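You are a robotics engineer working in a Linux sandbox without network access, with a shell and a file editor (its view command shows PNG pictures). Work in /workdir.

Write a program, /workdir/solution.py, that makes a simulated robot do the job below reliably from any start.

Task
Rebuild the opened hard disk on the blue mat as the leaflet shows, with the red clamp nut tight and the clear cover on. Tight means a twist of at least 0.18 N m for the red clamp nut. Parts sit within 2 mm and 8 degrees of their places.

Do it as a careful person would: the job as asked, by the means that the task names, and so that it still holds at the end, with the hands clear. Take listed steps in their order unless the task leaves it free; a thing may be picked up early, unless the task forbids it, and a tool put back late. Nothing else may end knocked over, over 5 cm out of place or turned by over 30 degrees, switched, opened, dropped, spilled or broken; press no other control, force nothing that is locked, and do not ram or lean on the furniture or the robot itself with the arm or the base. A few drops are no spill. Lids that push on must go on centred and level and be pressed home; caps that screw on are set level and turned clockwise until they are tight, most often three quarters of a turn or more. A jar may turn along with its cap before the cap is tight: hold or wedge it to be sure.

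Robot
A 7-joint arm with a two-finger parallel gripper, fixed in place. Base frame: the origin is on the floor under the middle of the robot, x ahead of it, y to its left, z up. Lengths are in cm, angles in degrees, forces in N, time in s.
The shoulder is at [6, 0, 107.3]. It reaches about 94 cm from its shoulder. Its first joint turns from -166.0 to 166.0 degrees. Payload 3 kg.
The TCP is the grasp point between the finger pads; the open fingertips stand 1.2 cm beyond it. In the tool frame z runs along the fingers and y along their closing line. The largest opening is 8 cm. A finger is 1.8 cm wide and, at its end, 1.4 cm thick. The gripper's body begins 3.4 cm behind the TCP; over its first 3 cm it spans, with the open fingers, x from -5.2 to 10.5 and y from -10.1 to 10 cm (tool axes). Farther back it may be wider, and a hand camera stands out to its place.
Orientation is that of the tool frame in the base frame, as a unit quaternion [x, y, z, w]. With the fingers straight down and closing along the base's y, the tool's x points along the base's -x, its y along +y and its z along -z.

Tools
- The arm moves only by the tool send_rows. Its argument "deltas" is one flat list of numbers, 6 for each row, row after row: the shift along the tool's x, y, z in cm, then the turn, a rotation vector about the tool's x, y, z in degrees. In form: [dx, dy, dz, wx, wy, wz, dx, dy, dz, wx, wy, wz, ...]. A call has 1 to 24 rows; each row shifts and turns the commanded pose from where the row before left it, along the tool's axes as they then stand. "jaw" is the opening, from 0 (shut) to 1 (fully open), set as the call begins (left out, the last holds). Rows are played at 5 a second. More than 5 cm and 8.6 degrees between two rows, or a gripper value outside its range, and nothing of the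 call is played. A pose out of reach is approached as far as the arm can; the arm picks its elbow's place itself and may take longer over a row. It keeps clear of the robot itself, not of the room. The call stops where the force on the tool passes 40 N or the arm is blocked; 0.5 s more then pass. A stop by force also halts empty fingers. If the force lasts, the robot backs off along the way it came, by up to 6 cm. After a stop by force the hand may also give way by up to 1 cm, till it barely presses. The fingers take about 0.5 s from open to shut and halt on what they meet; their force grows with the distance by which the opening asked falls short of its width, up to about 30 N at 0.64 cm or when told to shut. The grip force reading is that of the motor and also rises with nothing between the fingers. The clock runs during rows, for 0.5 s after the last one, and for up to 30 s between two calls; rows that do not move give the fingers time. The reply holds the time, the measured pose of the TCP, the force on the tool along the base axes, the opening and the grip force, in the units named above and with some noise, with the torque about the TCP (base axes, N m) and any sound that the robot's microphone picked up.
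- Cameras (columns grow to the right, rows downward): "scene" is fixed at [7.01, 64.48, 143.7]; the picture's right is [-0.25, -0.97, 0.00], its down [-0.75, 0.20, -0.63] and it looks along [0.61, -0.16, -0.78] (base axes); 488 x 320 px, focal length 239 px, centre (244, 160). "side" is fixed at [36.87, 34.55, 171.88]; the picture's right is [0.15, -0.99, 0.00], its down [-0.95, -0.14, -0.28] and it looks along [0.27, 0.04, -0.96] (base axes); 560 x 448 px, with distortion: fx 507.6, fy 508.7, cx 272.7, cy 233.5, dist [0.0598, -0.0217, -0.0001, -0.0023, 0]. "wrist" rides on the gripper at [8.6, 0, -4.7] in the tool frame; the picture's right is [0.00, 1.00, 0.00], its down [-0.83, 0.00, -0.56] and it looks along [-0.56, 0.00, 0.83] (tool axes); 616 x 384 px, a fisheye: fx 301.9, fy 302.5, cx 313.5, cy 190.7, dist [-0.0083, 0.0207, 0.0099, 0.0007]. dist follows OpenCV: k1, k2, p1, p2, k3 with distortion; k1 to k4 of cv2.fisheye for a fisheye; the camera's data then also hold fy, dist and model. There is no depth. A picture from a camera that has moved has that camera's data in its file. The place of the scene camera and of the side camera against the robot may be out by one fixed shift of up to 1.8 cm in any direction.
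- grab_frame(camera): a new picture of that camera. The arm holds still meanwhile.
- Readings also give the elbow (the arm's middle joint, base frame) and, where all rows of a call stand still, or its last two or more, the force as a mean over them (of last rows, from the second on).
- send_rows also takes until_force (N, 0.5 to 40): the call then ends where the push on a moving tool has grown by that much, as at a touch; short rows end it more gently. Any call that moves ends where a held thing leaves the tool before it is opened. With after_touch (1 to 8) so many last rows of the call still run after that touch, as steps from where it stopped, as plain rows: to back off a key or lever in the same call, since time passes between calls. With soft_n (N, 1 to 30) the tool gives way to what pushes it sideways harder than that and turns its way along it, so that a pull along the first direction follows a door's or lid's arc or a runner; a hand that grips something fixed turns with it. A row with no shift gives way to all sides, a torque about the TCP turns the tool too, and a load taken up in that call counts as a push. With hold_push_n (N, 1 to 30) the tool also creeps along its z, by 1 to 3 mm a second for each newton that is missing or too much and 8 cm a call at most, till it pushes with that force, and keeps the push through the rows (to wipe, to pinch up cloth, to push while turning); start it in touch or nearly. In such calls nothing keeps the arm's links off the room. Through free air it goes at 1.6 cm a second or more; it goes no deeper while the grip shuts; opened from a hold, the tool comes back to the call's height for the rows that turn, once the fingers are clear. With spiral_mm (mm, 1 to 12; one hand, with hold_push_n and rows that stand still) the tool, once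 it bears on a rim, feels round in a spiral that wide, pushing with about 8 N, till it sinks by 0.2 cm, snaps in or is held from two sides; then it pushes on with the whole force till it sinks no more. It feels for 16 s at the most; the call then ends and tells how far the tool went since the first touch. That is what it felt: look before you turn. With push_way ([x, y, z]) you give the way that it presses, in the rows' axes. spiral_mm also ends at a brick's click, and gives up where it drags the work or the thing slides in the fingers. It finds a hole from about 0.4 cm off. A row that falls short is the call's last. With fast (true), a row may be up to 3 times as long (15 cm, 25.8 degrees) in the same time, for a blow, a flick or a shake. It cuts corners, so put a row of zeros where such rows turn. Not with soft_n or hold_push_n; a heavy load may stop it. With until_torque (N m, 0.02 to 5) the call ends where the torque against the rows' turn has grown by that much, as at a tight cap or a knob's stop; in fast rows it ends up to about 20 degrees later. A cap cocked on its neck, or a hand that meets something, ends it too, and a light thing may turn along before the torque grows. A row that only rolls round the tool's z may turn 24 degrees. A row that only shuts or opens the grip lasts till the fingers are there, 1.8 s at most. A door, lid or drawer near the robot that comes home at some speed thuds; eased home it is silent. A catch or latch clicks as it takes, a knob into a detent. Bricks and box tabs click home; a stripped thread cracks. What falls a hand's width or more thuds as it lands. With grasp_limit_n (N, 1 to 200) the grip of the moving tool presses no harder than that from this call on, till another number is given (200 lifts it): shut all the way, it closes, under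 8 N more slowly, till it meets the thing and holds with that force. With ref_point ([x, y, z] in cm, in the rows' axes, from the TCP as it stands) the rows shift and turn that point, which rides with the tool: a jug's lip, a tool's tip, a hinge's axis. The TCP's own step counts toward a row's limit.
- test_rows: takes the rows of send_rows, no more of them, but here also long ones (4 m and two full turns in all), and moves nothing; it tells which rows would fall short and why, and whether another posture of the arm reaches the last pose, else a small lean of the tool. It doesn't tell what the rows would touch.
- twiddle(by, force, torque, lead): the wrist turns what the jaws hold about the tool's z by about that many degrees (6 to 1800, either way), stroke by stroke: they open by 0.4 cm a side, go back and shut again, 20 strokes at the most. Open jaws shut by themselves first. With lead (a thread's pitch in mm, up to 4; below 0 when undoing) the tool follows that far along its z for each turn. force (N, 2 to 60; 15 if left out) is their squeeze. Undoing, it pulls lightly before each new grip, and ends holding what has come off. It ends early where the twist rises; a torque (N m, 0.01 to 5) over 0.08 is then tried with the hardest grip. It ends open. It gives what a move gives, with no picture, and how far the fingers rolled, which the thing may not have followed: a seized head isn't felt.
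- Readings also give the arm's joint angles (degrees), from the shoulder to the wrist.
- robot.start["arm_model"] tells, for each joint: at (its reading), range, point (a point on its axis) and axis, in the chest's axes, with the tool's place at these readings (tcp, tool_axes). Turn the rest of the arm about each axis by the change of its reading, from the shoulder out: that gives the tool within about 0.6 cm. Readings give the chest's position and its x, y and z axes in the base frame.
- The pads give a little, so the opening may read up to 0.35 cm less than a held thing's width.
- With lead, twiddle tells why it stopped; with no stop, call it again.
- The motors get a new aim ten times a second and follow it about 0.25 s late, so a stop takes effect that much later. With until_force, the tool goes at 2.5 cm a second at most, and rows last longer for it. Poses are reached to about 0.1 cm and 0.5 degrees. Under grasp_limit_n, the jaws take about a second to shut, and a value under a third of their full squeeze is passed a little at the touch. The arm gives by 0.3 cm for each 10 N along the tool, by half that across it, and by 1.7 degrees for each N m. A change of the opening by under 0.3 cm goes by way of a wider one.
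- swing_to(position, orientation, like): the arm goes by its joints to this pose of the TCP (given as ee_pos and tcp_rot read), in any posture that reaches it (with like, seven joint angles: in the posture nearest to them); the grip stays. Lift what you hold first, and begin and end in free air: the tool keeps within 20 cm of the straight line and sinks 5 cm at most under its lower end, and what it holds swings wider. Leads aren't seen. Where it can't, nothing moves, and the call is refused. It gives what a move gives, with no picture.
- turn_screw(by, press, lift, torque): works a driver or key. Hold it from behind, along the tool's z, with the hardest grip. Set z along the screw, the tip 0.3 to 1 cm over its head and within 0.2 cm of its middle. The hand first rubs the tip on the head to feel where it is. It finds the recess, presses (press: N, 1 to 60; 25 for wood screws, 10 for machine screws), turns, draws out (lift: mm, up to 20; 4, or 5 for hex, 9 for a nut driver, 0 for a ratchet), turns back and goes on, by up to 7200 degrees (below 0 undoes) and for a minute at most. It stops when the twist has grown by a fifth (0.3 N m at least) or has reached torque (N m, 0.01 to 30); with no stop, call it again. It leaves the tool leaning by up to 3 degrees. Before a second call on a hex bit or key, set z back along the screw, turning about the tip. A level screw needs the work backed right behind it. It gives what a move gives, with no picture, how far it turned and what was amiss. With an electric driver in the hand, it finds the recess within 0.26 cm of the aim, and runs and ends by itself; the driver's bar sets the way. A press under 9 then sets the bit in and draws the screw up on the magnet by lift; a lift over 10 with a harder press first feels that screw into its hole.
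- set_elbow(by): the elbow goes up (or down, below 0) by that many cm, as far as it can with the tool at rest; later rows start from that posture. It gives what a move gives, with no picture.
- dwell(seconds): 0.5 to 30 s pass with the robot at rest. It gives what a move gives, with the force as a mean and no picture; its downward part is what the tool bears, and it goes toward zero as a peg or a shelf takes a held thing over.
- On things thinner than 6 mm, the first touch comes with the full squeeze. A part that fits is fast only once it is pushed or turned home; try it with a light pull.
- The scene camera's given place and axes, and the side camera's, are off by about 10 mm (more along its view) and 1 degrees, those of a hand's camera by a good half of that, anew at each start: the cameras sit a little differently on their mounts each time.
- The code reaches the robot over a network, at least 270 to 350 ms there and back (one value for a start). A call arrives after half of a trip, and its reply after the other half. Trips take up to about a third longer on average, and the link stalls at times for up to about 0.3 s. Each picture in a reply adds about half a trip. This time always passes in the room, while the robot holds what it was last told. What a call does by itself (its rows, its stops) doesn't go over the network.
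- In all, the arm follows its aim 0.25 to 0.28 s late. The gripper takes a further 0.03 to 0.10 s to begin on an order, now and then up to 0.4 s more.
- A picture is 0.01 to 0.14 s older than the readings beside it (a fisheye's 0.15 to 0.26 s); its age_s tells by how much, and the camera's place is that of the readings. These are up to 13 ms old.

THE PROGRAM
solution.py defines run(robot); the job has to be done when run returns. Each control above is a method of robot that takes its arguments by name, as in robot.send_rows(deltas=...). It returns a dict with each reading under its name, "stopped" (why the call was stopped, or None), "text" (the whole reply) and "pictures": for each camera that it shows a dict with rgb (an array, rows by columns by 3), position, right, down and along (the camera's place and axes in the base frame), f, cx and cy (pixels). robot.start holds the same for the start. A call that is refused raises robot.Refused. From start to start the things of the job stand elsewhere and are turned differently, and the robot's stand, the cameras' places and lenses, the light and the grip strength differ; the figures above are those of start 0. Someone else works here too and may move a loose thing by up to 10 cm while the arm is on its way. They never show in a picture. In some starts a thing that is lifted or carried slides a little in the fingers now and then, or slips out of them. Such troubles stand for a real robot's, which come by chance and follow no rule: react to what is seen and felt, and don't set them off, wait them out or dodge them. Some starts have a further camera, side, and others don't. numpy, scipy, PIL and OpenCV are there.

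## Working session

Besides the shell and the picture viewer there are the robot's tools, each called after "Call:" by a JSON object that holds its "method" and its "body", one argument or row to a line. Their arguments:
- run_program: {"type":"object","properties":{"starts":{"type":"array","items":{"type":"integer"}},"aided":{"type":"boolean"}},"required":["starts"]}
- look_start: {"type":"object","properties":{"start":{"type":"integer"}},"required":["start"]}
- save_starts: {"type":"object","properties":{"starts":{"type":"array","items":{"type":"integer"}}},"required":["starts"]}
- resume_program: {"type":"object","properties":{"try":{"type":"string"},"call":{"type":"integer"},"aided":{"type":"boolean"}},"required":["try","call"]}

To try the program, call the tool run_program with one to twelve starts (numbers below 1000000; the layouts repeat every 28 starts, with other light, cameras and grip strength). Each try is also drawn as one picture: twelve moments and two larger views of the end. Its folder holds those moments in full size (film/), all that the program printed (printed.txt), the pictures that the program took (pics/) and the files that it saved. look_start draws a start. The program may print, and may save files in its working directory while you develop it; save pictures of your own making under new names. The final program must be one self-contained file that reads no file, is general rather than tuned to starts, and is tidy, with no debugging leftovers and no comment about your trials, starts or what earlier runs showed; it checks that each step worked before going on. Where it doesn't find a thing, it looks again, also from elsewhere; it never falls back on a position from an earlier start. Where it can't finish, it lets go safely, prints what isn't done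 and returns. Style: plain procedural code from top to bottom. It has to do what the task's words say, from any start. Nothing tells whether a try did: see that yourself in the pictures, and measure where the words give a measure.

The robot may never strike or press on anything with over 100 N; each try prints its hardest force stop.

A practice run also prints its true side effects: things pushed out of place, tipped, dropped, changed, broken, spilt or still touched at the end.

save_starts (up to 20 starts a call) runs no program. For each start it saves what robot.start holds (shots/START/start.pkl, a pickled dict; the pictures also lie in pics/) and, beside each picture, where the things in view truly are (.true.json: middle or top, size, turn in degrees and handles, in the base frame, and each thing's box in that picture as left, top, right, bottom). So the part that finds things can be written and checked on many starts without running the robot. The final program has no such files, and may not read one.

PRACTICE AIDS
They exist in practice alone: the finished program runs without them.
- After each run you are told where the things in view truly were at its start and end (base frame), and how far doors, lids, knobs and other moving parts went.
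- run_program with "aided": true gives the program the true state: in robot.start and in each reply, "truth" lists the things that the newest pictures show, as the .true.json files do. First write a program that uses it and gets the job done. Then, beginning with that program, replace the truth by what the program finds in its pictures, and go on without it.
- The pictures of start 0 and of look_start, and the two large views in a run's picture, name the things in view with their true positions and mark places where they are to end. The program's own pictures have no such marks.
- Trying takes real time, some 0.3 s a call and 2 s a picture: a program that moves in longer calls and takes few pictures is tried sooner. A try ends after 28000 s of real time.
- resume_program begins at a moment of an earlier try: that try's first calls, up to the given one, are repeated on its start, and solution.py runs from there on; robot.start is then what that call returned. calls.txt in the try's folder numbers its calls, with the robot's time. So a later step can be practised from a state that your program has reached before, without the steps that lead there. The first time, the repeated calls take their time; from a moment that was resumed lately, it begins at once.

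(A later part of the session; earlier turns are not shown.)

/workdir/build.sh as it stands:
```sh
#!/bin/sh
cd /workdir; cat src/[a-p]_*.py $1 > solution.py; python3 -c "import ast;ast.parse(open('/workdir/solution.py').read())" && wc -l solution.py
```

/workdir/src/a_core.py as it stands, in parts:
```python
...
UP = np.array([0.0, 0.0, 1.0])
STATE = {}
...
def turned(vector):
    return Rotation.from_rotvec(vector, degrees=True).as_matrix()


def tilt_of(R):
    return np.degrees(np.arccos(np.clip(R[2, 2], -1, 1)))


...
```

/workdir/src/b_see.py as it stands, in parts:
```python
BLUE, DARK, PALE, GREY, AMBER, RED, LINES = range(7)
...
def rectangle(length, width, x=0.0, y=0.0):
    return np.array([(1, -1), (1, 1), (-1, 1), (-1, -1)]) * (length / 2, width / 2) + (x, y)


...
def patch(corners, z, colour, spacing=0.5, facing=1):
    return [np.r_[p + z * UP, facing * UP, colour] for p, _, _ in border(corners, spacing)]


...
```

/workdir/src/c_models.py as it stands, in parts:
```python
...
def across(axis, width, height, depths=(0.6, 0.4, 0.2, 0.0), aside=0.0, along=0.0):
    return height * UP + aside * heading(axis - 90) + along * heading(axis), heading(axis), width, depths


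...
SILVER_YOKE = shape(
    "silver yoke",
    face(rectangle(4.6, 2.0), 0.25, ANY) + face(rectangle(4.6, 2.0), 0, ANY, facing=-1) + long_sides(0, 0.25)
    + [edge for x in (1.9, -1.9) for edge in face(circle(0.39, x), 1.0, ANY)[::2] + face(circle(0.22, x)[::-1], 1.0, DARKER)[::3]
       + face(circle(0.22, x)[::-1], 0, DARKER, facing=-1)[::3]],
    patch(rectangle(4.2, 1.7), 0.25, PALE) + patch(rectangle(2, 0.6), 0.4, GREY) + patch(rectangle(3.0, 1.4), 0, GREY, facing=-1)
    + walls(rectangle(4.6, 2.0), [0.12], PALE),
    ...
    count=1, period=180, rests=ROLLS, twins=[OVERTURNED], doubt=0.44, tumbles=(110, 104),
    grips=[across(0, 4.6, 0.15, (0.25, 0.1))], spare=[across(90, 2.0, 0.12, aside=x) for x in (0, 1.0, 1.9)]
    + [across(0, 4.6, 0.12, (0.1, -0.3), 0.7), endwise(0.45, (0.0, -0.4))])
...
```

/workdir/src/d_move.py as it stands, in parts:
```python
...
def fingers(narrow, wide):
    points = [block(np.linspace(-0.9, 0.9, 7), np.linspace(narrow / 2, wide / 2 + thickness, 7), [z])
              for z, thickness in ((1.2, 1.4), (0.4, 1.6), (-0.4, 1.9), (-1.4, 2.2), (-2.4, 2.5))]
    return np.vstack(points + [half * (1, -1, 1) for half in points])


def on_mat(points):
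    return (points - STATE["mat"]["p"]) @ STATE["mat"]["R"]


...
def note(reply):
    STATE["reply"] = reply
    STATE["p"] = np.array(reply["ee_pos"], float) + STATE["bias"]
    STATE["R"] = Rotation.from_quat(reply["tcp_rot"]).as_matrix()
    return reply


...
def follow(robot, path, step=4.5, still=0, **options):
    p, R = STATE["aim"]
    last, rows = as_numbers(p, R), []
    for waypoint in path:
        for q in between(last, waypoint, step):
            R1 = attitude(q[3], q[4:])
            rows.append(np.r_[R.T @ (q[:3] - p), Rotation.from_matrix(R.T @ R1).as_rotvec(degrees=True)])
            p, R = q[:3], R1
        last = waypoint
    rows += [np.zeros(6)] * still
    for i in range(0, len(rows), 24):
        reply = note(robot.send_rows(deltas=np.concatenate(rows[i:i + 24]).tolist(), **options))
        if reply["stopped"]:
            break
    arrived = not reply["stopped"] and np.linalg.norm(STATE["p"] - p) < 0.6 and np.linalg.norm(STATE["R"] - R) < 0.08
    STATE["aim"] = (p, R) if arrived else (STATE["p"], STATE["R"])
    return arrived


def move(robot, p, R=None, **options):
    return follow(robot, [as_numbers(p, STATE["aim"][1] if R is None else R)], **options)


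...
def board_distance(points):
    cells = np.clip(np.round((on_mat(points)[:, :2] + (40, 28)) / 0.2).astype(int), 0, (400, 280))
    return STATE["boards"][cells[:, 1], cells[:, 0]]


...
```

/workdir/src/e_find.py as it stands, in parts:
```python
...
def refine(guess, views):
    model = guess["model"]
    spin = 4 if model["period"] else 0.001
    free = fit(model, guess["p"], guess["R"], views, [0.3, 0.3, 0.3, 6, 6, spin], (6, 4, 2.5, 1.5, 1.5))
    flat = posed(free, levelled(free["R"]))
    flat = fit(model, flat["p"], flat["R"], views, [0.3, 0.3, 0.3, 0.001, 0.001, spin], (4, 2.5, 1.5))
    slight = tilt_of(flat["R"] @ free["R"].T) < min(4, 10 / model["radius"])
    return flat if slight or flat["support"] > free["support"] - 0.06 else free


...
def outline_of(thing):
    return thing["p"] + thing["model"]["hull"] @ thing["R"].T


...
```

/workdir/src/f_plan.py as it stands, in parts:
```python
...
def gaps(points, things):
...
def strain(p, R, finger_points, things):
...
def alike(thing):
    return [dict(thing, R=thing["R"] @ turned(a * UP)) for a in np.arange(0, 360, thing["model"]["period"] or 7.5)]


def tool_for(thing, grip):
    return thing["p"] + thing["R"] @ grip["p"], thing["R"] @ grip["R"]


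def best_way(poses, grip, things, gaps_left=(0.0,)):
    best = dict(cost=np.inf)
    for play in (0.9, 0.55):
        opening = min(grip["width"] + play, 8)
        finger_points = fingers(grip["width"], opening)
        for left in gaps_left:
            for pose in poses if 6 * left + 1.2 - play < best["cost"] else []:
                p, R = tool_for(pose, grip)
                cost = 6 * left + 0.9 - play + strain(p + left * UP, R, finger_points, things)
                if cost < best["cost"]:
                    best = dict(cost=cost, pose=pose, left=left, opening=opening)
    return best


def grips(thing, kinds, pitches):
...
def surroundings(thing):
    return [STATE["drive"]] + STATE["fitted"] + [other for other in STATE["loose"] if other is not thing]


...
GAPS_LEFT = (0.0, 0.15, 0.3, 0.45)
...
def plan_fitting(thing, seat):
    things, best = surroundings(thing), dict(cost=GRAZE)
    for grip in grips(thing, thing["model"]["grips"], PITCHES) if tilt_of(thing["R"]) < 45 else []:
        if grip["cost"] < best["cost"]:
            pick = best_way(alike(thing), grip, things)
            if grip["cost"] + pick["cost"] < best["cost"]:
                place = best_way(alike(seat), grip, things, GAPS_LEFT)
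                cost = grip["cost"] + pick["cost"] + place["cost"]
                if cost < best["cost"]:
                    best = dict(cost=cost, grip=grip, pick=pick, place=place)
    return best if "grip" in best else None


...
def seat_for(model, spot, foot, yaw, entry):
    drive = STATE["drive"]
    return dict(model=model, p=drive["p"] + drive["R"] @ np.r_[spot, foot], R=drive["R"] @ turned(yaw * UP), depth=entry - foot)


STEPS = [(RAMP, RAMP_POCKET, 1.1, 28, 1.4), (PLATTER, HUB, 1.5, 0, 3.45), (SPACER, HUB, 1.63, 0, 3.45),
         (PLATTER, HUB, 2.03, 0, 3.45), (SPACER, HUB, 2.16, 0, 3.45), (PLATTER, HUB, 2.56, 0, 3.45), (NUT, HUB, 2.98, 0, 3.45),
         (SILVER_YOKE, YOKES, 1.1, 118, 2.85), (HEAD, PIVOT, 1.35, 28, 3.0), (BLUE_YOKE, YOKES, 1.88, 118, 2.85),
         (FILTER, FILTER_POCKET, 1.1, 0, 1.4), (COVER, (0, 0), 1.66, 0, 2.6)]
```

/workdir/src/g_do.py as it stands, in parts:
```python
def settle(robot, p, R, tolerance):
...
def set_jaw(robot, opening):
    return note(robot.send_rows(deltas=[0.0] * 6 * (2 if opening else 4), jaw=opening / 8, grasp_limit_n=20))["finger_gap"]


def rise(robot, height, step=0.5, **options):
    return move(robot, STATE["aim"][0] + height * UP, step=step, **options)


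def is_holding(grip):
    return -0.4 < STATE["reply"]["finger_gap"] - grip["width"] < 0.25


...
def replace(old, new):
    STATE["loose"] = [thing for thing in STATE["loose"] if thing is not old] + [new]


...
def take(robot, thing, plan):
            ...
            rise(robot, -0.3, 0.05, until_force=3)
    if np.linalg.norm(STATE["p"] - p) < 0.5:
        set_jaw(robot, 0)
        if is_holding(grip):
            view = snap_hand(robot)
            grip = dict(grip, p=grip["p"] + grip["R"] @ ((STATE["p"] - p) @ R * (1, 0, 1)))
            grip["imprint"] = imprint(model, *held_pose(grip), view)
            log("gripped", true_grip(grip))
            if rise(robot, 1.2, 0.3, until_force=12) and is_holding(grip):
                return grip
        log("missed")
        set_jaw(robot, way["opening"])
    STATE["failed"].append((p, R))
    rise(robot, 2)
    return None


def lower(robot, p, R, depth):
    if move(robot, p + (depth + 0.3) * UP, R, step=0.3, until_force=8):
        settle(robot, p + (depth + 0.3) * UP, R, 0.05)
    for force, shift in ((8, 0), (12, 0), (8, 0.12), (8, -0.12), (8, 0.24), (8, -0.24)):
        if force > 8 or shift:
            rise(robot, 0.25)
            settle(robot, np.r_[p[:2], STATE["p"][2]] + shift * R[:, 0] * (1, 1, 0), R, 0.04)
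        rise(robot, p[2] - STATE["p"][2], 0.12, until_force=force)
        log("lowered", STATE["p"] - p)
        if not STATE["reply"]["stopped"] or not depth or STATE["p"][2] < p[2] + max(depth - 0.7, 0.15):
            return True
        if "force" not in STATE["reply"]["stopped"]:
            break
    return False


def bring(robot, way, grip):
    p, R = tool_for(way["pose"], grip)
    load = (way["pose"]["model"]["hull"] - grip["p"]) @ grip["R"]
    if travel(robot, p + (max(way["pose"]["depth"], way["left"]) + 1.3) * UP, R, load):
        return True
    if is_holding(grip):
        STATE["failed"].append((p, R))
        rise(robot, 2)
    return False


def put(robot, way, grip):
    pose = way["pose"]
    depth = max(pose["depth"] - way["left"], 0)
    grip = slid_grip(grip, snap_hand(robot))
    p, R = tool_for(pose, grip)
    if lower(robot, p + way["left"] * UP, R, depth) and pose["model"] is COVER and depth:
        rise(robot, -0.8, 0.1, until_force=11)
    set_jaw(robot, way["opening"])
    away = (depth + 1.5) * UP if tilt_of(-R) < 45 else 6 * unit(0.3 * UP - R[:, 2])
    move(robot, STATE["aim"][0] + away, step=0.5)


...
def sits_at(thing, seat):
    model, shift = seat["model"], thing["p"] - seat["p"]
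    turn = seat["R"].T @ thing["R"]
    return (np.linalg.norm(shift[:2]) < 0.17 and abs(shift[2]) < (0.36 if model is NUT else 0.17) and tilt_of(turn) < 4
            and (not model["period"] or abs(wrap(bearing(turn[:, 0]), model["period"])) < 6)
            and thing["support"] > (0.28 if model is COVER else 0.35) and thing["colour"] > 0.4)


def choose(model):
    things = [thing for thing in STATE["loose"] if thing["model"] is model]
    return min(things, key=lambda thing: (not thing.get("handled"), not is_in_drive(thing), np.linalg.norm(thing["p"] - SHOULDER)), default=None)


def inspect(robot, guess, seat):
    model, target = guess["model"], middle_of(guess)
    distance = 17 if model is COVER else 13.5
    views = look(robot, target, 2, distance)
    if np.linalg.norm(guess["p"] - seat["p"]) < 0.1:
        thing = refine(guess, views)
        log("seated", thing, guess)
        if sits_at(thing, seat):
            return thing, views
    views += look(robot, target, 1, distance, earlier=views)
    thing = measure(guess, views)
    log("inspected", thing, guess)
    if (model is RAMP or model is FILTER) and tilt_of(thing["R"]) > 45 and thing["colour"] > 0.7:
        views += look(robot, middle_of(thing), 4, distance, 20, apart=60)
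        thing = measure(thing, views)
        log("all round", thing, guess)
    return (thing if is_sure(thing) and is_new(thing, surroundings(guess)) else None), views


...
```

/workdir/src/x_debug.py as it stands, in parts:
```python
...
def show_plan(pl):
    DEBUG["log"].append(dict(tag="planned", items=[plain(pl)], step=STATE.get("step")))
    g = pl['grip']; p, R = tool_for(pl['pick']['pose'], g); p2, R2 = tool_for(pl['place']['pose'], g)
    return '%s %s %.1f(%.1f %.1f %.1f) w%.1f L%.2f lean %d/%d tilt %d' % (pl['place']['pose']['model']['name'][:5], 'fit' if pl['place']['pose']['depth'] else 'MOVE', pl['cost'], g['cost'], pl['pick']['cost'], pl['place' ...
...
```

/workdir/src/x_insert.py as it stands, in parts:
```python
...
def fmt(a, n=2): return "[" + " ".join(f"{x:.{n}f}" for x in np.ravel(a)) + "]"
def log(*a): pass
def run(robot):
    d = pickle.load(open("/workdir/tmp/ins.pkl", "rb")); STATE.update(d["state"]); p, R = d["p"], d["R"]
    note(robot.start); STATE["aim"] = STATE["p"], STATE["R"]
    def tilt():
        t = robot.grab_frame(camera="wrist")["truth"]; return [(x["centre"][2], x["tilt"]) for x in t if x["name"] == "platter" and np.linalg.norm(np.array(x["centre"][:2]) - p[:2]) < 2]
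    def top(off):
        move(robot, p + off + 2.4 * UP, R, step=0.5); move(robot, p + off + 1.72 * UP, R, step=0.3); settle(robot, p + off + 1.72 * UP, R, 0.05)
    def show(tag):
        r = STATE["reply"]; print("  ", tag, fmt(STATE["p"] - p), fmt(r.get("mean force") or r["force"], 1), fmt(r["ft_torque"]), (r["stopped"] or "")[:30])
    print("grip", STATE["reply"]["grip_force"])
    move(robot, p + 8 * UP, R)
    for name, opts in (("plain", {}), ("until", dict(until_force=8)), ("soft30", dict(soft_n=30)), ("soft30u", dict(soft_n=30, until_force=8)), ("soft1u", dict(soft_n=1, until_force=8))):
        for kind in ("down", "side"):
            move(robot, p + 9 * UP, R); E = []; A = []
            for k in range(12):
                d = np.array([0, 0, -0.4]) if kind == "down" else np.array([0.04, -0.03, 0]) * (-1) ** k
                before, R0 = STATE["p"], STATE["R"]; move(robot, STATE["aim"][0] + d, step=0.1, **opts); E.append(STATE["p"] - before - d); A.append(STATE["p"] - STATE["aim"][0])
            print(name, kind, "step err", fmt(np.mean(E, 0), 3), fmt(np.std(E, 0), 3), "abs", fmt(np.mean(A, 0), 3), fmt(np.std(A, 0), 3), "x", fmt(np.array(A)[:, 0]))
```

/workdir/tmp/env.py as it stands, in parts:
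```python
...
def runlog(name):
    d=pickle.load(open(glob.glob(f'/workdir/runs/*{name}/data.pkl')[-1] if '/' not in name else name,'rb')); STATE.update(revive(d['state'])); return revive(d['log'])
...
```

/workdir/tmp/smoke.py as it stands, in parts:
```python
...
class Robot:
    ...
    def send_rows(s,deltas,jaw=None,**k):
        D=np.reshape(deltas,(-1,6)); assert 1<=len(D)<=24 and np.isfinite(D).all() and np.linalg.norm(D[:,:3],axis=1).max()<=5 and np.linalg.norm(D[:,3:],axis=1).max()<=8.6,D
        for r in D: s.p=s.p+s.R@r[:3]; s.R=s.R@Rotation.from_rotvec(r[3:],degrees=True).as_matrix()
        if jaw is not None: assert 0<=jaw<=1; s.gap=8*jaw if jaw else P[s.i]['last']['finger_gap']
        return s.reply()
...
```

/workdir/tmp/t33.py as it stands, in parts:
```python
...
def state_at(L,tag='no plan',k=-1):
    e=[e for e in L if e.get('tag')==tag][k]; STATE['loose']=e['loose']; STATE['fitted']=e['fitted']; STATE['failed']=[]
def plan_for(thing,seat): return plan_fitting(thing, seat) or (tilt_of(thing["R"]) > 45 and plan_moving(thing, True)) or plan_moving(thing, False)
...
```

Call:
{"method": "resume_program", "body": {
  "try": "019_start183",
  "call": 145
}}

```text
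start 183: the program ran to its end; ended at 515 s after 131 calls; force stops 0; side effects: disk platter is still touched; picture: runs/022_start183/film.png
truly, at the start (base frame, cm): platter middle [47.1, 50.2, 77.3], turned -45.0 degrees; spacer ring middle [49.9, 37.7, 77.2], turned -40.0 degrees; platter middle [40.3, 43.6, 77.3], turned -45.0 degrees; spacer ring middle [46.0, 33.2, 77.2], turned -40.0 degrees; platter middle [33.5, 36.9, 77.3], turned -45.0 degrees; orange head ramp middle [52.9, 17.8, 75.9], turned 177.0 degrees; silver magnet yoke middle [62.4, 12.9, 77.1], turned -49.0 degrees; head stack middle [71.3, 22.1, 75.9], turned -134.0 degrees; blue magnet yoke middle [65.2, 9.7, 76.9], turned -49.0 degrees; white air filter middle [67.5, 36.2, 76.0], turned 17.0 degrees; clear service cover middle [83.1, 16.2, 77.3], turned -138.0 degrees; red clamp nut middle [42.2, 28.7, 77.4], turned -40.0 degrees; ring board middle [46.0, 33.2, 76.2], turned -40.0 degrees; platter board middle [40.3, 43.6, 76.4], turned -45.0 degrees; purple cache battery middle [23.0, 49.9, 77.3], turned -57.0 degrees; orange boot stick middle [30.6, 59.0, 78.2], turned -45.0 degrees
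truly, at the end (base frame, cm): platter middle [47.1, 50.2, 77.3], turned -45.0 degrees; spacer ring middle [49.9, 37.7, 77.2], turned -40.0 degrees; platter middle [59.4, 32.8, 86.3], turned -46.0 degrees; spacer ring middle [59.3, 32.8, 77.0], turned -48.0 degrees; platter middle [59.3, 32.9, 76.8], turned -46.0 degrees; orange head ramp middle [57.4, 29.3, 77.0], turned -17.0 degrees; silver magnet yoke middle [62.4, 12.9, 77.1], turned -49.0 degrees; head stack middle [71.3, 22.1, 75.9], turned -134.0 degrees; blue magnet yoke middle [65.2, 9.7, 76.9], turned -49.0 degrees; white air filter middle [67.5, 36.2, 76.0], turned 17.0 degrees; clear service cover middle [83.1, 16.2, 77.3], turned -138.0 degrees; red clamp nut middle [42.2, 28.7, 77.4], turned -40.0 degrees; ring board middle [46.0, 33.2, 76.2], turned -40.0 degrees; platter board middle [40.3, 43.6, 76.4], turned -45.0 degrees; parts board middle [66.2, 8.5, 76.4], turned -49.0 degrees; leaflet middle [84.4, 46.8, 88.3], turned -44.0 degrees
grip 16.2
plain down step err [-0.006 -0.002 -0.009] [0.031 0.077 0.058] abs [0.018 0.079 -0.114] [0.031 0.055 0.038] x [0.06 0.05 0.02 0.02 0.03 0.05 0.07 -0.00 0.03 -0.03 -0.01 -0.02]
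plain side step err [0.016 0.008 -0.002] [0.043 0.053 0.045] abs [0.014 0.047 -0.104] [0.049 0.039 0.040] x [-0.05 -0.01 -0.05 -0.02 0.07 0.09 0.05 0.02 -0.03 0.01 0.05 0.09]
until down step err [-0.009 -0.004 0.002] [0.059 0.014 0.053] abs [-0.001 0.048 -0.114] [0.038 0.022 0.030] x [-0.01 0.02 0.11 -0.01 0.05 -0.02 -0.02 -0.02 -0.02 -0.00 -0.01 -0.02]
until side step err [0.003 0.014 -0.001] [0.071 0.040 0.040] abs [0.013 0.045 -0.085] [0.042 0.059 0.033] x [0.11 -0.00 0.10 0.01 -0.02 0.02 -0.02 0.02 -0.02 0.02 -0.02 0.01]
soft30 down step err [-0.005 -0.007 -0.004] [0.021 0.030 0.037] abs [-0.036 0.104 -0.077] [0.017 0.031 0.027] x [0.01 -0.05 -0.04 -0.05 -0.05 -0.03 -0.02 -0.04 -0.02 -0.03 -0.02 -0.04]
soft30 side step err [0.002 -0.007 0.003] [0.039 0.032 0.014] abs [-0.025 -0.003 -0.111] [0.020 0.014 0.003] x [-0.04 -0.00 -0.04 -0.00 -0.04 -0.00 -0.04 -0.00 -0.04 -0.00 -0.04 -0.00]
soft30u down step err [0.000 0.004 0.002] [0.015 0.015 0.027] abs [0.021 0.021 -0.080] [0.014 0.013 0.020] x [0.02 0.03 0.02 0.04 0.03 0.04 0.04 0.04 0.02 0.03 -0.00 -0.00]
soft30u side step err [0.001 -0.008 0.003] [0.038 0.033 0.008] abs [0.076 -0.052 -0.001] [0.019 0.015 0.000] x [0.07 0.10 0.06 0.10 0.06 0.10 0.06 0.10 0.06 0.10 0.06 0.10]
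soft1u down step err [0.000 0.003 0.005] [0.030 0.021 0.040] abs [0.096 -0.018 0.039] [0.023 0.012 0.026] x [0.12 0.16 0.09 0.06 0.09 0.11 0.09 0.10 0.08 0.10 0.11 0.10]
soft1u side step err [0.010 0.002 -0.004] [0.059 0.022 0.034] abs [0.136 -0.120 0.039] [0.033 0.012 0.021] x [0.17 0.12 0.16 0.09 0.17 0.10 0.17 0.10 0.14 0.12 0.15 0.20]
```

```bash
cd /workdir; python3 - <<'E'
s=open('src/x_insert.py').read()
s=s[:s.index('    print("grip", STATE')]+'''    note(robot.send_rows(deltas=[0.0] * 24, jaw=0, grasp_limit_n=200)); print("grip", STATE["reply"]["grip_force"], STATE["reply"]["finger_gap"], tilt())
    for off in ([0, 0, 0], [0, 0, 0], [0.05, 0, 0], [0, 0.05, 0], [0, -0.05, 0], [0, -0.09, 0], [0, 0.09, 0], [0, -0.13, 0], [0, 0.13, 0], [0, -0.17, 0], [0, 0.17, 0]):
        off = np.array(off, float); move(robot, p + off + 2.72 * UP, R); line = f"{fmt(off[:2])}: {fmt(STATE['p'] - p - off)}"
        for h in (2.3, 1.9, 1.55, 0):
            turn = Rotation.from_matrix(R @ STATE["R"].T).as_rotvec(degrees=True)
            move(robot, STATE["aim"][0] + p + off + h * UP - STATE["p"], turned(turn) @ STATE["aim"][1], step=0.1, soft_n=30 if h else 1.5, until_force=6)
            line += " > " + fmt(STATE["p"] - p - off) + "*" * bool(STATE["reply"]["stopped"])
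        print(line, fmt(turn, 1), tilt()[0]); rise(robot, 2, 0.3, soft_n=1.5)
'''
open('src/x_insert.py','w').write(s)
E
./build.sh src/x_insert.py
```

```text
1292 solution.py
```

Call:
{"method": "resume_program", "body": {
  "try": "019_start183",
  "call": 145,
  "aided": true
}}

```text
start 183: the program ran to its end; ended at 468 s after 79 calls; force stops 0; side effects: disk platter is still touched; picture: runs/023_start183/film.png
truly, at the start (base frame, cm): platter middle [47.1, 50.2, 77.3], turned -45.0 degrees; spacer ring middle [49.9, 37.7, 77.2], turned -40.0 degrees; platter middle [40.3, 43.6, 77.3], turned -45.0 degrees; spacer ring middle [46.0, 33.2, 77.2], turned -40.0 degrees; platter middle [33.5, 36.9, 77.3], turned -45.0 degrees; orange head ramp middle [52.9, 17.8, 75.9], turned 177.0 degrees; silver magnet yoke middle [62.4, 12.9, 77.1], turned -49.0 degrees; head stack middle [71.3, 22.1, 75.9], turned -134.0 degrees; blue magnet yoke middle [65.2, 9.7, 76.9], turned -49.0 degrees; white air filter middle [67.5, 36.2, 76.0], turned 17.0 degrees; clear service cover middle [83.1, 16.2, 77.3], turned -138.0 degrees; red clamp nut middle [42.2, 28.7, 77.4], turned -40.0 degrees; ring board middle [46.0, 33.2, 76.2], turned -40.0 degrees; platter board middle [40.3, 43.6, 76.4], turned -45.0 degrees; purple cache battery middle [23.0, 49.9, 77.3], turned -57.0 degrees; orange boot stick middle [30.6, 59.0, 78.2], turned -45.0 degrees
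truly, at the end (base frame, cm): platter middle [47.1, 50.2, 77.3], turned -45.0 degrees; spacer ring middle [49.9, 37.7, 77.2], turned -40.0 degrees; platter middle [59.4, 33.0, 80.5], turned -46.0 degrees; spacer ring middle [59.3, 32.8, 77.0], turned -48.0 degrees; platter middle [59.3, 32.9, 76.8], turned -46.0 degrees; orange head ramp middle [57.4, 29.3, 77.0], turned -17.0 degrees; silver magnet yoke middle [62.4, 12.9, 77.1], turned -49.0 degrees; head stack middle [71.3, 22.1, 75.9], turned -134.0 degrees; blue magnet yoke middle [65.2, 9.7, 76.9], turned -49.0 degrees; white air filter middle [67.5, 36.2, 76.0], turned 17.0 degrees; clear service cover middle [83.1, 16.2, 77.3], turned -138.0 degrees; red clamp nut middle [42.2, 28.7, 77.4], turned -40.0 degrees; ring board middle [46.0, 33.2, 76.2], turned -40.0 degrees; platter board middle [40.3, 43.6, 76.4], turned -45.0 degrees; parts board middle [66.2, 8.5, 76.4], turned -49.0 degrees; leaflet middle [84.4, 46.8, 88.3], turned -44.0 degrees
grip 42.6 6.31 [(80.1, 1), (76.8, 0)]
[0.00 0.00]: [-0.02 0.04 2.63] > [0.02 -0.05 2.39] > [0.02 0.07 1.90] > [-0.04 -0.06 1.51] > [-0.03 -0.04 0.05] [-0.1 0.1 0.1] (77.4, 1)
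[0.00 0.00]: [-0.15 -0.04 2.67] > [-0.04 0.04 2.36] > [0.08 -0.01 1.94] > [-0.02 -0.05 1.47] > [0.01 -0.03 0.05] [-0.1 0.2 -0.1] (77.3, 1)
[0.05 0.00]: [-0.18 -0.13 2.74] > [0.05 -0.02 2.29] > [0.02 0.00 1.88] > [0.02 0.07 1.57] > [-0.02 -0.01 1.15]* [0.3 -0.2 0.1] (78.5, 2)
[0.00 0.05]: [0.07 -0.03 2.75] > [-0.00 0.05 2.27] > [0.02 0.05 1.93] > [-0.05 -0.02 1.60] > [-0.03 -0.08 0.04] [0.3 -0.2 0.1] (77.3, 2)
[0.00 -0.05]: [-0.07 -0.07 2.77] > [0.04 -0.01 2.29] > [0.04 0.00 1.96] > [-0.04 0.00 1.51] > [-0.04 0.01 0.09] [0.0 -0.2 0.1] (77.4, 2)
[0.00 -0.09]: [-0.13 -0.08 2.91] > [-0.02 0.03 2.32] > [-0.02 -0.04 1.86] > [0.09 0.00 1.61] > [-0.06 0.05 0.06] [0.0 -0.2 0.1] (77.3, 1)
[0.00 0.09]: [-0.13 -0.10 2.97] > [-0.10 -0.03 2.24] > [0.05 -0.03 1.96] > [0.02 0.02 1.53] > [0.02 -0.02 1.18]* [0.1 0.2 0.1] (78.5, 2)
[0.00 -0.13]: [0.03 -0.05 2.81] > [-0.00 0.00 2.34] > [0.03 -0.01 1.84] > [-0.05 0.03 1.53] > [0.01 0.08 0.07] [0.1 0.2 0.1] (77.4, 2)
[0.00 0.13]: [-0.08 0.06 2.83] > [0.05 -0.02 2.32] > [0.03 -0.02 1.90] > [-0.02 -0.02 1.53] > [-0.00 -0.07 1.19]* [0.1 0.2 0.1] (78.5, 3)
[0.00 -0.17]: [-0.00 0.03 2.81] > [-0.01 -0.01 2.31] > [-0.00 0.00 1.88] > [-0.01 0.02 1.56] > [0.01 0.14 0.08] [0.1 0.2 0.1] (77.4, 3)
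[0.00 0.17]: [-0.14 0.05 2.78] > [0.03 0.03 2.38] > [0.03 -0.08 1.85] > [0.01 0.09 1.61] > [0.01 -0.09 1.19]* [-0.2 -0.1 0.1] (78.5, 3)
```

```bash
cd /workdir; python3 - <<'E'
s=open('src/x_insert.py').read()
s=s[:s.index('    for off in ([0, 0, 0], [0, 0, 0]')]+'''    for off in ([0, 0, 0], [0, 0.1, 0], [0.1, 0, 0], [0, -0.15, 0], [-0.15, 0, 0], [0.13, 0.13, 0], [0, 0.18, 0], [0.2, 0, 0], [0, 0.25, 0], [-0.25, -0.15, 0]):
        off = np.array(off, float); top(off); line = f"{fmt(STATE['p'] - p)}"
        for _ in range(6):
            rise(robot, p[2] - STATE["p"][2], 0.1, until_force=6, soft_n=1); line += " > " + fmt(STATE["p"] - p) + "*" * bool(STATE["reply"]["stopped"])
            if STATE["p"][2] < p[2] + 0.2: break
        print(line, tilt()[0]); rise(robot, 2, 0.3, soft_n=1.5); STATE["aim"] = STATE["p"], STATE["R"]
'''
open('src/x_insert.py','w').write(s)
E
./build.sh src/x_insert.py
```

```text
1291 solution.py
```

Call:
{"method": "resume_program", "body": {
  "try": "019_start183",
  "call": 145,
  "aided": true
}}

```text
start 183: the program ran to its end; ended at 472 s after 90 calls; force stops 0; side effects: disk platter is still touched; picture: runs/024_start183/film.png
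truly, at the start (base frame, cm): platter middle [47.1, 50.2, 77.3], turned -45.0 degrees; spacer ring middle [49.9, 37.7, 77.2], turned -40.0 degrees; platter middle [40.3, 43.6, 77.3], turned -45.0 degrees; spacer ring middle [46.0, 33.2, 77.2], turned -40.0 degrees; platter middle [33.5, 36.9, 77.3], turned -45.0 degrees; orange head ramp middle [52.9, 17.8, 75.9], turned 177.0 degrees; silver magnet yoke middle [62.4, 12.9, 77.1], turned -49.0 degrees; head stack middle [71.3, 22.1, 75.9], turned -134.0 degrees; blue magnet yoke middle [65.2, 9.7, 76.9], turned -49.0 degrees; white air filter middle [67.5, 36.2, 76.0], turned 17.0 degrees; clear service cover middle [83.1, 16.2, 77.3], turned -138.0 degrees; red clamp nut middle [42.2, 28.7, 77.4], turned -40.0 degrees; ring board middle [46.0, 33.2, 76.2], turned -40.0 degrees; platter board middle [40.3, 43.6, 76.4], turned -45.0 degrees; purple cache battery middle [23.0, 49.9, 77.3], turned -57.0 degrees; orange boot stick middle [30.6, 59.0, 78.2], turned -45.0 degrees
truly, at the end (base frame, cm): platter middle [47.1, 50.2, 77.3], turned -45.0 degrees; spacer ring middle [49.9, 37.7, 77.2], turned -40.0 degrees; platter middle [59.4, 33.0, 79.1], turned -47.0 degrees; spacer ring middle [59.4, 32.9, 77.0], turned -49.0 degrees; platter middle [59.3, 32.9, 76.8], turned -46.0 degrees; orange head ramp middle [57.4, 29.3, 77.0], turned -17.0 degrees; silver magnet yoke middle [62.4, 12.9, 77.1], turned -49.0 degrees; head stack middle [71.3, 22.1, 75.9], turned -134.0 degrees; blue magnet yoke middle [65.2, 9.7, 76.9], turned -49.0 degrees; white air filter middle [67.5, 36.2, 76.0], turned 17.0 degrees; clear service cover middle [83.1, 16.2, 77.3], turned -138.0 degrees; red clamp nut middle [42.2, 28.7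, 77.4], turned -40.0 degrees; ring board middle [46.0, 33.2, 76.2], turned -40.0 degrees; platter board middle [40.3, 43.6, 76.4], turned -45.0 degrees; parts board middle [66.2, 8.5, 76.4], turned -49.0 degrees; leaflet middle [84.4, 46.8, 88.3], turned -44.0 degrees
grip 42.6 6.31 [(80.1, 1), (76.8, 0)]
[-0.00 -0.05 1.72] > [0.04 -0.03 0.01] (77.3, 0)
[-0.03 0.11 1.72] > [-0.02 0.05 1.13]* > [-0.01 -0.03 0.14] (77.4, 5)
[0.12 -0.08 1.66] > [0.02 -0.03 0.12] (77.4, 5)
[-0.00 -0.10 1.69] > [0.01 -0.05 0.15] (77.4, 5)
[-0.13 0.02 1.78] > [-0.03 -0.01 0.13] (77.4, 5)
[0.16 0.16 1.70] > [0.13 0.15 1.33]* > [0.14 0.15 1.33]* > [0.14 0.15 1.33]* > [0.14 0.16 1.33]* > [0.14 0.16 1.33]* > [0.14 0.16 1.33]* (78.6, 5)
[0.05 0.19 1.75] > [0.06 0.20 1.29]* > [0.06 0.20 1.29]* > [0.06 0.20 1.29]* > [0.06 0.20 1.29]* > [0.06 0.20 1.28]* > [0.05 0.20 1.27]* (78.6, 8)
[0.17 0.02 1.74] > [0.08 0.06 1.17]* > [0.03 0.05 1.11]* > [-0.00 0.04 1.07]* > [0.01 -0.03 0.20] (77.5, 8)
[0.01 0.25 1.71] > [-0.03 0.26 1.24]* > [-0.02 0.26 1.24]* > [-0.02 0.26 1.23]* > [-0.01 0.26 1.23]* > [-0.01 0.26 1.23]* > [-0.00 0.25 1.23]* (78.5, 9)
[-0.25 -0.14 1.70] > [-0.04 -0.02 0.22] > [-0.00 -0.02 0.04] (77.3, 2)
```

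```bash
cd /workdir; python3 - <<'E'
def sub(f,a,b):
    s=open(f).read(); assert s.count(a)==1,(f,a,s.count(a)); open(f,'w').write(s.replace(a,b))
sub('src/d_move.py','''    STATE["aim"] = (p, R) if arrived else (STATE["p"], STATE["R"])''','''    STATE["aim"] = (p, R) if arrived and "soft_n" not in options else (STATE["p"], STATE["R"])''')
sub('src/g_do.py','''    return note(robot.send_rows(deltas=[0.0] * 6 * (2 if opening else 4), jaw=opening / 8, grasp_limit_n=20))["finger_gap"]
''','''    note(robot.send_rows(deltas=[0.0] * 6 * 4, jaw=opening / 8))
    if STATE["reply"]["finger_gap"] < opening - 0.15:
        log("slow jaw", opening, STATE["reply"]["finger_gap"])
        note(robot.dwell(seconds=1))
''')
sub('src/g_do.py','return -0.4 < STATE','return -0.5 < STATE')
sub('src/g_do.py','rise(robot, 1.2, 0.3, until_force=12)','rise(robot, 1.2, 0.3, until_force=12, soft_n=2)')
s=open('src/g_do.py').read(); a=s.index('def lower('); b=s.index('def bring(')
s=s[:a]+'''def slide_down(robot, height):
    for _ in range(5):
        before = STATE["p"]
        rise(robot, height - before[2], 0.1, until_force=6, soft_n=1)
        log("lowered", STATE["p"] - before, "%.2f" % (STATE["p"][2] - height))
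        if "force" not in (STATE["reply"]["stopped"] or "") or STATE["p"][2] < height + 0.2 or np.linalg.norm(STATE["p"] - before) < 0.03:
            break
    return STATE["p"][2] - height


def lower(robot, p, R, grip, depth):
    if move(robot, p + (depth + 0.3) * UP, R, step=0.3, until_force=8):
        settle(robot, p + (depth + 0.3) * UP, R, 0.05)
    for x, y in ((0.15, 0), (-0.15, 0), (0, 0.15), (0, -0.15), (0.3, 0), (-0.3, 0), (0, 0)):
        if not is_holding(grip) or slide_down(robot, p[2]) < max(depth - 0.7, 0.2) or not depth:
            return True
        rise(robot, 0.25)
        settle(robot, np.r_[(p + R @ (x, y, 0))[:2], STATE["p"][2]], R, 0.04)
    slide_down(robot, p[2])
    return False


'''+s[b:]
open('src/g_do.py','w').write(s)
sub('src/g_do.py','lower(robot, p + way["left"] * UP, R, depth)','lower(robot, p + way["left"] * UP, R, grip, depth)')
sub('src/g_do.py','''        if sits_at(thing, seat):
            return thing, views''','''        if sits_at(thing, seat) and thing["support"] > 0.6:
            return thing, views''')
sub('src/e_find.py','''    return flat if slight or flat["support"] > free["support"] - 0.06 else free
''','''    thing = flat if slight or flat["support"] > free["support"] - 0.06 else free
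    return dict(thing, p=thing["p"] + np.clip(-on_mat(outline_of(thing))[:, 2].min(), 0, 0.2) * UP)
''')
sub('src/c_models.py','grips=[across(0, 4.6, 0.15, (0.25, 0.1))]','grips=[across(0, 4.6, 0.15, (0.25, 0.1, 0.0))]')
sub('src/c_models.py','patch(rectangle(2, 0.6), 0.4, GREY)','patch(rectangle(2, 0.6), 0.4, GREY, 0.22)')
sub('src/f_plan.py','place = best_way(alike(seat), grip, things, GAPS_LEFT)','place = best_way(alike(seat), grip, things, GAPS_LEFT + (0.6, 0.75) * (seat["depth"] > 1.5))')
E
cat > tmp/t42.py <<'E'
exec(open('/workdir/tmp/t33.py').read().split("if __name__")[0])
L=runlog('019_start176'); state_at(L,'plan',-4); th=choose(SILVER_YOKE); th['p'][2]=STATE['mat']['p'][2]; seat=seat_for(*STEPS[7]); things=surroundings(th)
print(show_plan(plan_fitting(th,seat)))
for run in ('019_start184','019_start175','019_start178'):
  L=runlog(run)
  for k,e in enumerate([e for e in L if e.get('tag')=='plan']):
    state_at(L,'plan',k); n=len(STATE['fitted']); seat=seat_for(*STEPS[n]); th=choose(seat['model']); pl=plan_fitting(th,seat); print(pl and show_plan(pl),'|',e['items'][0][6:]) if n in (1,7,9,10) else 0
E
python3 tmp/t42.py
```

```text
Traceback (most recent call last):
  File "/workdir/tmp/t42.py", line 3, in <module>
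    print(show_plan(plan_fitting(th,seat)))
          ~~~~~~~~~^^^^^^^^^^^^^^^^^^^^^^^
  File "<string>", line 19, in show_plan
TypeError: 'NoneType' object is not subscriptable
```

```bash
cd /workdir; cat > tmp/t42.py <<'E'
exec(open('/workdir/tmp/t33.py').read().split("if __name__")[0])
L=runlog('019_start176'); state_at(L,'plan',-4); th=choose(SILVER_YOKE); th['p'][2]=STATE['mat']['p'][2]; seat=seat_for(*STEPS[7]); things=surroundings(th)
for g in grips(th,SILVER_YOKE['grips'],(0,5)):
    a=best_way(alike(th),g,things); b=best_way(alike(seat),g,things,GAPS_LEFT+(0.6,.75))
    print('%.2f'%g['cost'],g['p'],'%.0f'%tilt_of(-g['R']),'pick %.1f place %.1f'%(a['cost'],b['cost']),b.get('left'),b.get('opening'))
p,R=tool_for(th,g); pts=p+fingers(4.6,5.15)@R.T
print([(t['model']['name'],gaps(pts,[t]).min()) for t in things],on_mat(pts)[:,2].min(),board_distance(pts).min())
print([(t['model']['name'],on_mat(t['p'])) for t in STATE['loose']])
E
python3 tmp/t42.py
```

```text
0.00 [-0.   0.   1.1] 0 pick 105.8 place 6.5 0.75 5.5
0.83 [-0.   -0.08  1.1 ] 5 pick inf place 6.1 0.75 5.1499999999999995
1.00 [-0.    0.    1.25] 0 pick 103.3 place 5.6 0.6 5.5
1.83 [-0.   -0.1   1.25] 5 pick 104.2 place 5.2 0.6 5.1499999999999995
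2.00 [-0.    0.    1.35] 0 pick 103.3 place 5.1 0.6 5.1499999999999995
2.83 [-0.   -0.1   1.35] 5 pick 103.5 place 4.4 0.45 5.5
[('drive', np.float64(0.0)), ('orange ramp', np.float64(0.0)), ('platter', np.float64(0.0)), ('spacer ring', np.float64(0.0)), ('platter', np.float64(0.0)), ('spacer ring', np.float64(0.0)), ('platter', np.float64(0.0)), ('red clamp nut', np.float64(0.0)), ('blue yoke', np.float64(0.0)), ('white filter', np.float64(0.0)), ('clear cover', np.float64(0.0)), ('head stack', np.float64(0.0))] 0.07155976193898539 0.0
[('blue yoke', array([ 20.28, -11.35,   1.33])), ('white filter', array([  8.93, -16.85,   0.  ])), ('clear cover', array([15.73,  8.12, -0.02])), ('head stack', array([ -6.45, -10.67,  -0.04])), ('silver yoke', array([27.77, -3.19,  0.  ]))]
```

```bash
cd /workdir; cat > tmp/t42.py <<'E'
exec(open('/workdir/tmp/t33.py').read().split("if __name__")[0])
L=runlog('019_start176')
for k in range(-10,0):
    state_at(L,'plan',k); th=choose(SILVER_YOKE); th['p'][2]=max(th['p'][2],STATE['mat']['p'][2]); seat=seat_for(*STEPS[7]); pl=plan_for(th,seat); print(on_mat(th['p']),pl and show_plan(pl))
for run in ('019_start184','019_start175','019_start178'):
  L=runlog(run)
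  for k,e in enumerate([e for e in L if e.get('tag')=='plan']):
    state_at(L,'plan',k); n=len(STATE['fitted']); seat=seat_for(*STEPS[n]); th=choose(seat['model'])
    if n in (1,7,9,10): pl=plan_fitting(th,seat); print(pl and show_plan(pl),'|',e['items'][0][6:])
E
python3 tmp/t42.py
```

```text
[ 4.66 -9.83  0.  ] silve fit 7.2(2.0 0.0 5.1) w4.6 L0.60 lean 0/0 tilt 0
[ 4.63 -9.77  0.  ] silve fit 7.2(2.0 0.0 5.1) w4.6 L0.60 lean 0/0 tilt 0
[ 4.73 -9.77  0.  ] silve fit 7.2(2.0 0.0 5.1) w4.6 L0.60 lean 0/0 tilt 0
[ 4.6  -9.79  0.  ] silve fit 7.2(2.0 0.0 5.1) w4.6 L0.60 lean 0/0 tilt 0
[26.72 -1.78  0.  ] silve fit 7.4(2.0 0.3 5.1) w4.6 L0.60 lean 0/0 tilt 0
[26.6  -1.75  0.  ] silve fit 7.4(2.0 0.2 5.1) w4.6 L0.60 lean 0/0 tilt 0
[27.77 -3.19  0.  ] silve MOVE 4.1(2.0 1.9 0.2) w4.6 L0.00 lean 4/5 tilt 0
[26.68 -1.84  0.  ] silve fit 7.5(2.0 0.3 5.1) w4.6 L0.60 lean 0/0 tilt 0
[26.67 -1.65  0.  ] silve fit 7.4(2.0 0.3 5.1) w4.6 L0.60 lean 0/0 tilt 0
[27.64 -2.95  0.  ] silve MOVE 4.4(3.0 1.3 0.0) w2.0 L0.00 lean 0/0 tilt 0
platt fit 2.8(0.0 0.0 2.8) w6.5 L0.30 lean 0/0 tilt 0 | fit 2.8(0.0 0.0 2.8) w6.5 L0.30 lean 0/0 tilt 0
silve fit 6.8(0.0 0.2 6.5) w4.6 L0.75 lean 0/0 tilt 0 | fit 8.0(2.7 0.4 5.0) w4.6 L0.45 lean 10/9 tilt 0
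blue  fit 3.6(0.0 0.3 3.4) w4.6 L0.30 lean 0/0 tilt 0 | fit 3.6(0.0 0.3 3.4) w4.6 L0.30 lean 0/0 tilt 0
white fit 10.6(5.5 0.1 5.0) w1.4 L0.45 lean 15/15 tilt 0 | fit 10.6(5.5 0.1 5.0) w1.4 L0.45 lean 15/15 tilt 0
platt fit 2.8(0.0 0.0 2.8) w6.5 L0.30 lean 0/0 tilt 0 | fit 2.8(0.0 0.0 2.8) w6.5 L0.30 lean 0/0 tilt 0
silve fit 6.8(0.0 0.3 6.5) w4.6 L0.75 lean 0/0 tilt 0 | fit 8.0(2.7 0.4 5.0) w4.6 L0.45 lean 10/9 tilt 0
blue  fit 3.6(0.0 0.3 3.4) w4.6 L0.30 lean 0/0 tilt 0 | fit 3.6(0.0 0.3 3.4) w4.6 L0.30 lean 0/0 tilt 0
white fit 4.9(3.8 0.1 1.0) w2.6 L0.15 lean 4/4 tilt 0 | fit 4.9(3.8 0.1 1.0) w2.6 L0.15 lean 4/4 tilt 0
platt fit 2.7(0.0 0.0 2.7) w6.5 L0.30 lean 0/0 tilt 0 | fit 2.7(0.0 0.0 2.7) w6.5 L0.30 lean 0/0 tilt 0
silve fit 6.7(0.0 0.2 6.5) w4.6 L0.75 lean 0/0 tilt 0 | fit 8.0(2.7 0.4 5.0) w4.6 L0.45 lean 9/9 tilt 0
blue  fit 3.5(0.0 0.2 3.4) w4.6 L0.30 lean 0/0 tilt 0 | fit 3.5(0.0 0.2 3.4) w4.6 L0.30 lean 0/0 tilt 0
white fit 4.9(2.0 0.1 2.8) w2.6 L0.45 lean 0/0 tilt 0 | fit 4.9(2.0 0.1 2.8) w2.6 L0.45 lean 0/0 tilt 0
```

```bash
cd /workdir; cat > tmp/ed.py <<'E'
def sub(f,a,b):
    f='/workdir/src/'+f; s=open(f).read(); assert s.count(a)==1,(f,a,s.count(a)); open(f,'w').write(s.replace(a,b))
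def between(f,a,b,new):
    f='/workdir/src/'+f; s=open(f).read(); i=s.index(a); j=s.index(b,i+1) if b else len(s); open(f,'w').write(s[:i]+new+s[j:])
E
python3 - <<'E'
exec(open('tmp/ed.py').read())
sub('f_plan.py','''            for pose in poses if 6 * left + 1.2 - play < best["cost"] else []:
                p, R = tool_for(pose, grip)
                cost = 6 * left + 0.9 - play + strain(p + left * UP, R, finger_points, things)
''','''            least = 6 * left + 10 * max(left - 0.45, 0) + 0.9 - play
            for pose in poses if least + 0.3 < best["cost"] else []:
                p, R = tool_for(pose, grip)
                cost = least + strain(p + left * UP, R, finger_points, things)
''')
E
cat > src/x_drop.py <<'E'

import os
NUMBER = int(os.getcwd().split("start")[-1].split("/")[0]) if "start" in os.getcwd() else os.getpid()
RNG = np.random.default_rng(NUMBER)
DROPS = {0: [0, 1, 6, 7, 10, 11], 1: [0, 2, 5, 8, 9, 10], 2: [3, 4, 7, 8, 10, 11], 3: [0, 4, 6, 7, 8, 9]}[NUMBER % 4]
_bring = bring
class Dropper:
    def __init__(s, robot, width): s.robot = robot; s.Refused = robot.Refused; s.width = width; s.done = False
    def __getattr__(s, name): return getattr(s.robot, name)
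    def send_rows(s, deltas, **k):
        D = np.reshape(deltas, (-1, 6)); n = len(D) - 2
        if s.done or n < 3: return s.robot.send_rows(deltas=deltas, **k)
        s.done = True; i = int(RNG.integers(1, n))
        s.robot.send_rows(deltas=D[:i].ravel().tolist())
        s.robot.send_rows(deltas=D[i:i + 3].ravel().tolist(), jaw=min(s.width + 1.0, 8) / 8)
        r = s.robot.send_rows(deltas=[0.0] * 18, jaw=0); s.where = f"row {i}/{n}"
        return dict(r, stopped="the held thing left the tool")
def bring(robot, way, grip):
    n = len(STATE["fitted"])
    if n in DROPS and way["pose"]["depth"] and way["pose"]["model"] is STEPS[n][0]:
        DROPS.remove(n); d = Dropper(robot, grip["width"]); ok = _bring(d, way, grip); log("DROPPED", getattr(d, "where", "not"))
        return ok
    return _bring(robot, way, grip)
E
./build.sh "src/x_debug.py"; sed -i 's/if jaw is not None: assert/if jaw is not None: assert/' tmp/smoke.py; timeout 100 python3 tmp/smoke.py 016_start114 0 2>&1 | tail -3; tail -12 /tmp/smoke/log.txt | cut -c1-140; ./build.sh "src/x_debug.py src/x_drop.py"
```

```text
1337 solution.py
27 #28 p13 None: found 12 
33 #34 p16 orange r: inspected q 0.92*1.00 d [-0.02 0.02 -0.00] r [0 0 1] 
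33 #34 p16 orange r: plan orang fit 1.8(1.0 0.1 0.7) w1.0 L0.00 lean 0/0 tilt 0 
35 #36 p17 orange r: hover q 0.77*1.00 d [0.00 -0.03 -0.00] r [0 -0 -0] 
39 #40 p18 orange r: gripped TRUE [0.06 0.02 -0.03] tilt -1 gap 0.95 F [0.0 0.0 0.0] 
42 #43 p19 orange r: carried still 0.62 slid 0.62 n 10 [0.00 -0.00 -0.01] TRUE [0.09 0.03 -0.08] tilt -1 gap 0.95 F [0.0 0.0 0.0] 
45 #45 p19 orange r: lowered [0.00 0.00 -0.60] 0.00 gap 0.95 F [0.0 0.0 0.0] 
50 #51 p21 orange r: seated q 0.83*1.00 d [-0.00 -0.00 -0.02] r [0 -0 -1] 
56 #57 p24 platter: inspected q 0.74*0.97 d [-0.00 0.03 -0.04] r [-0 -0 -0] 
1360 solution.py
```

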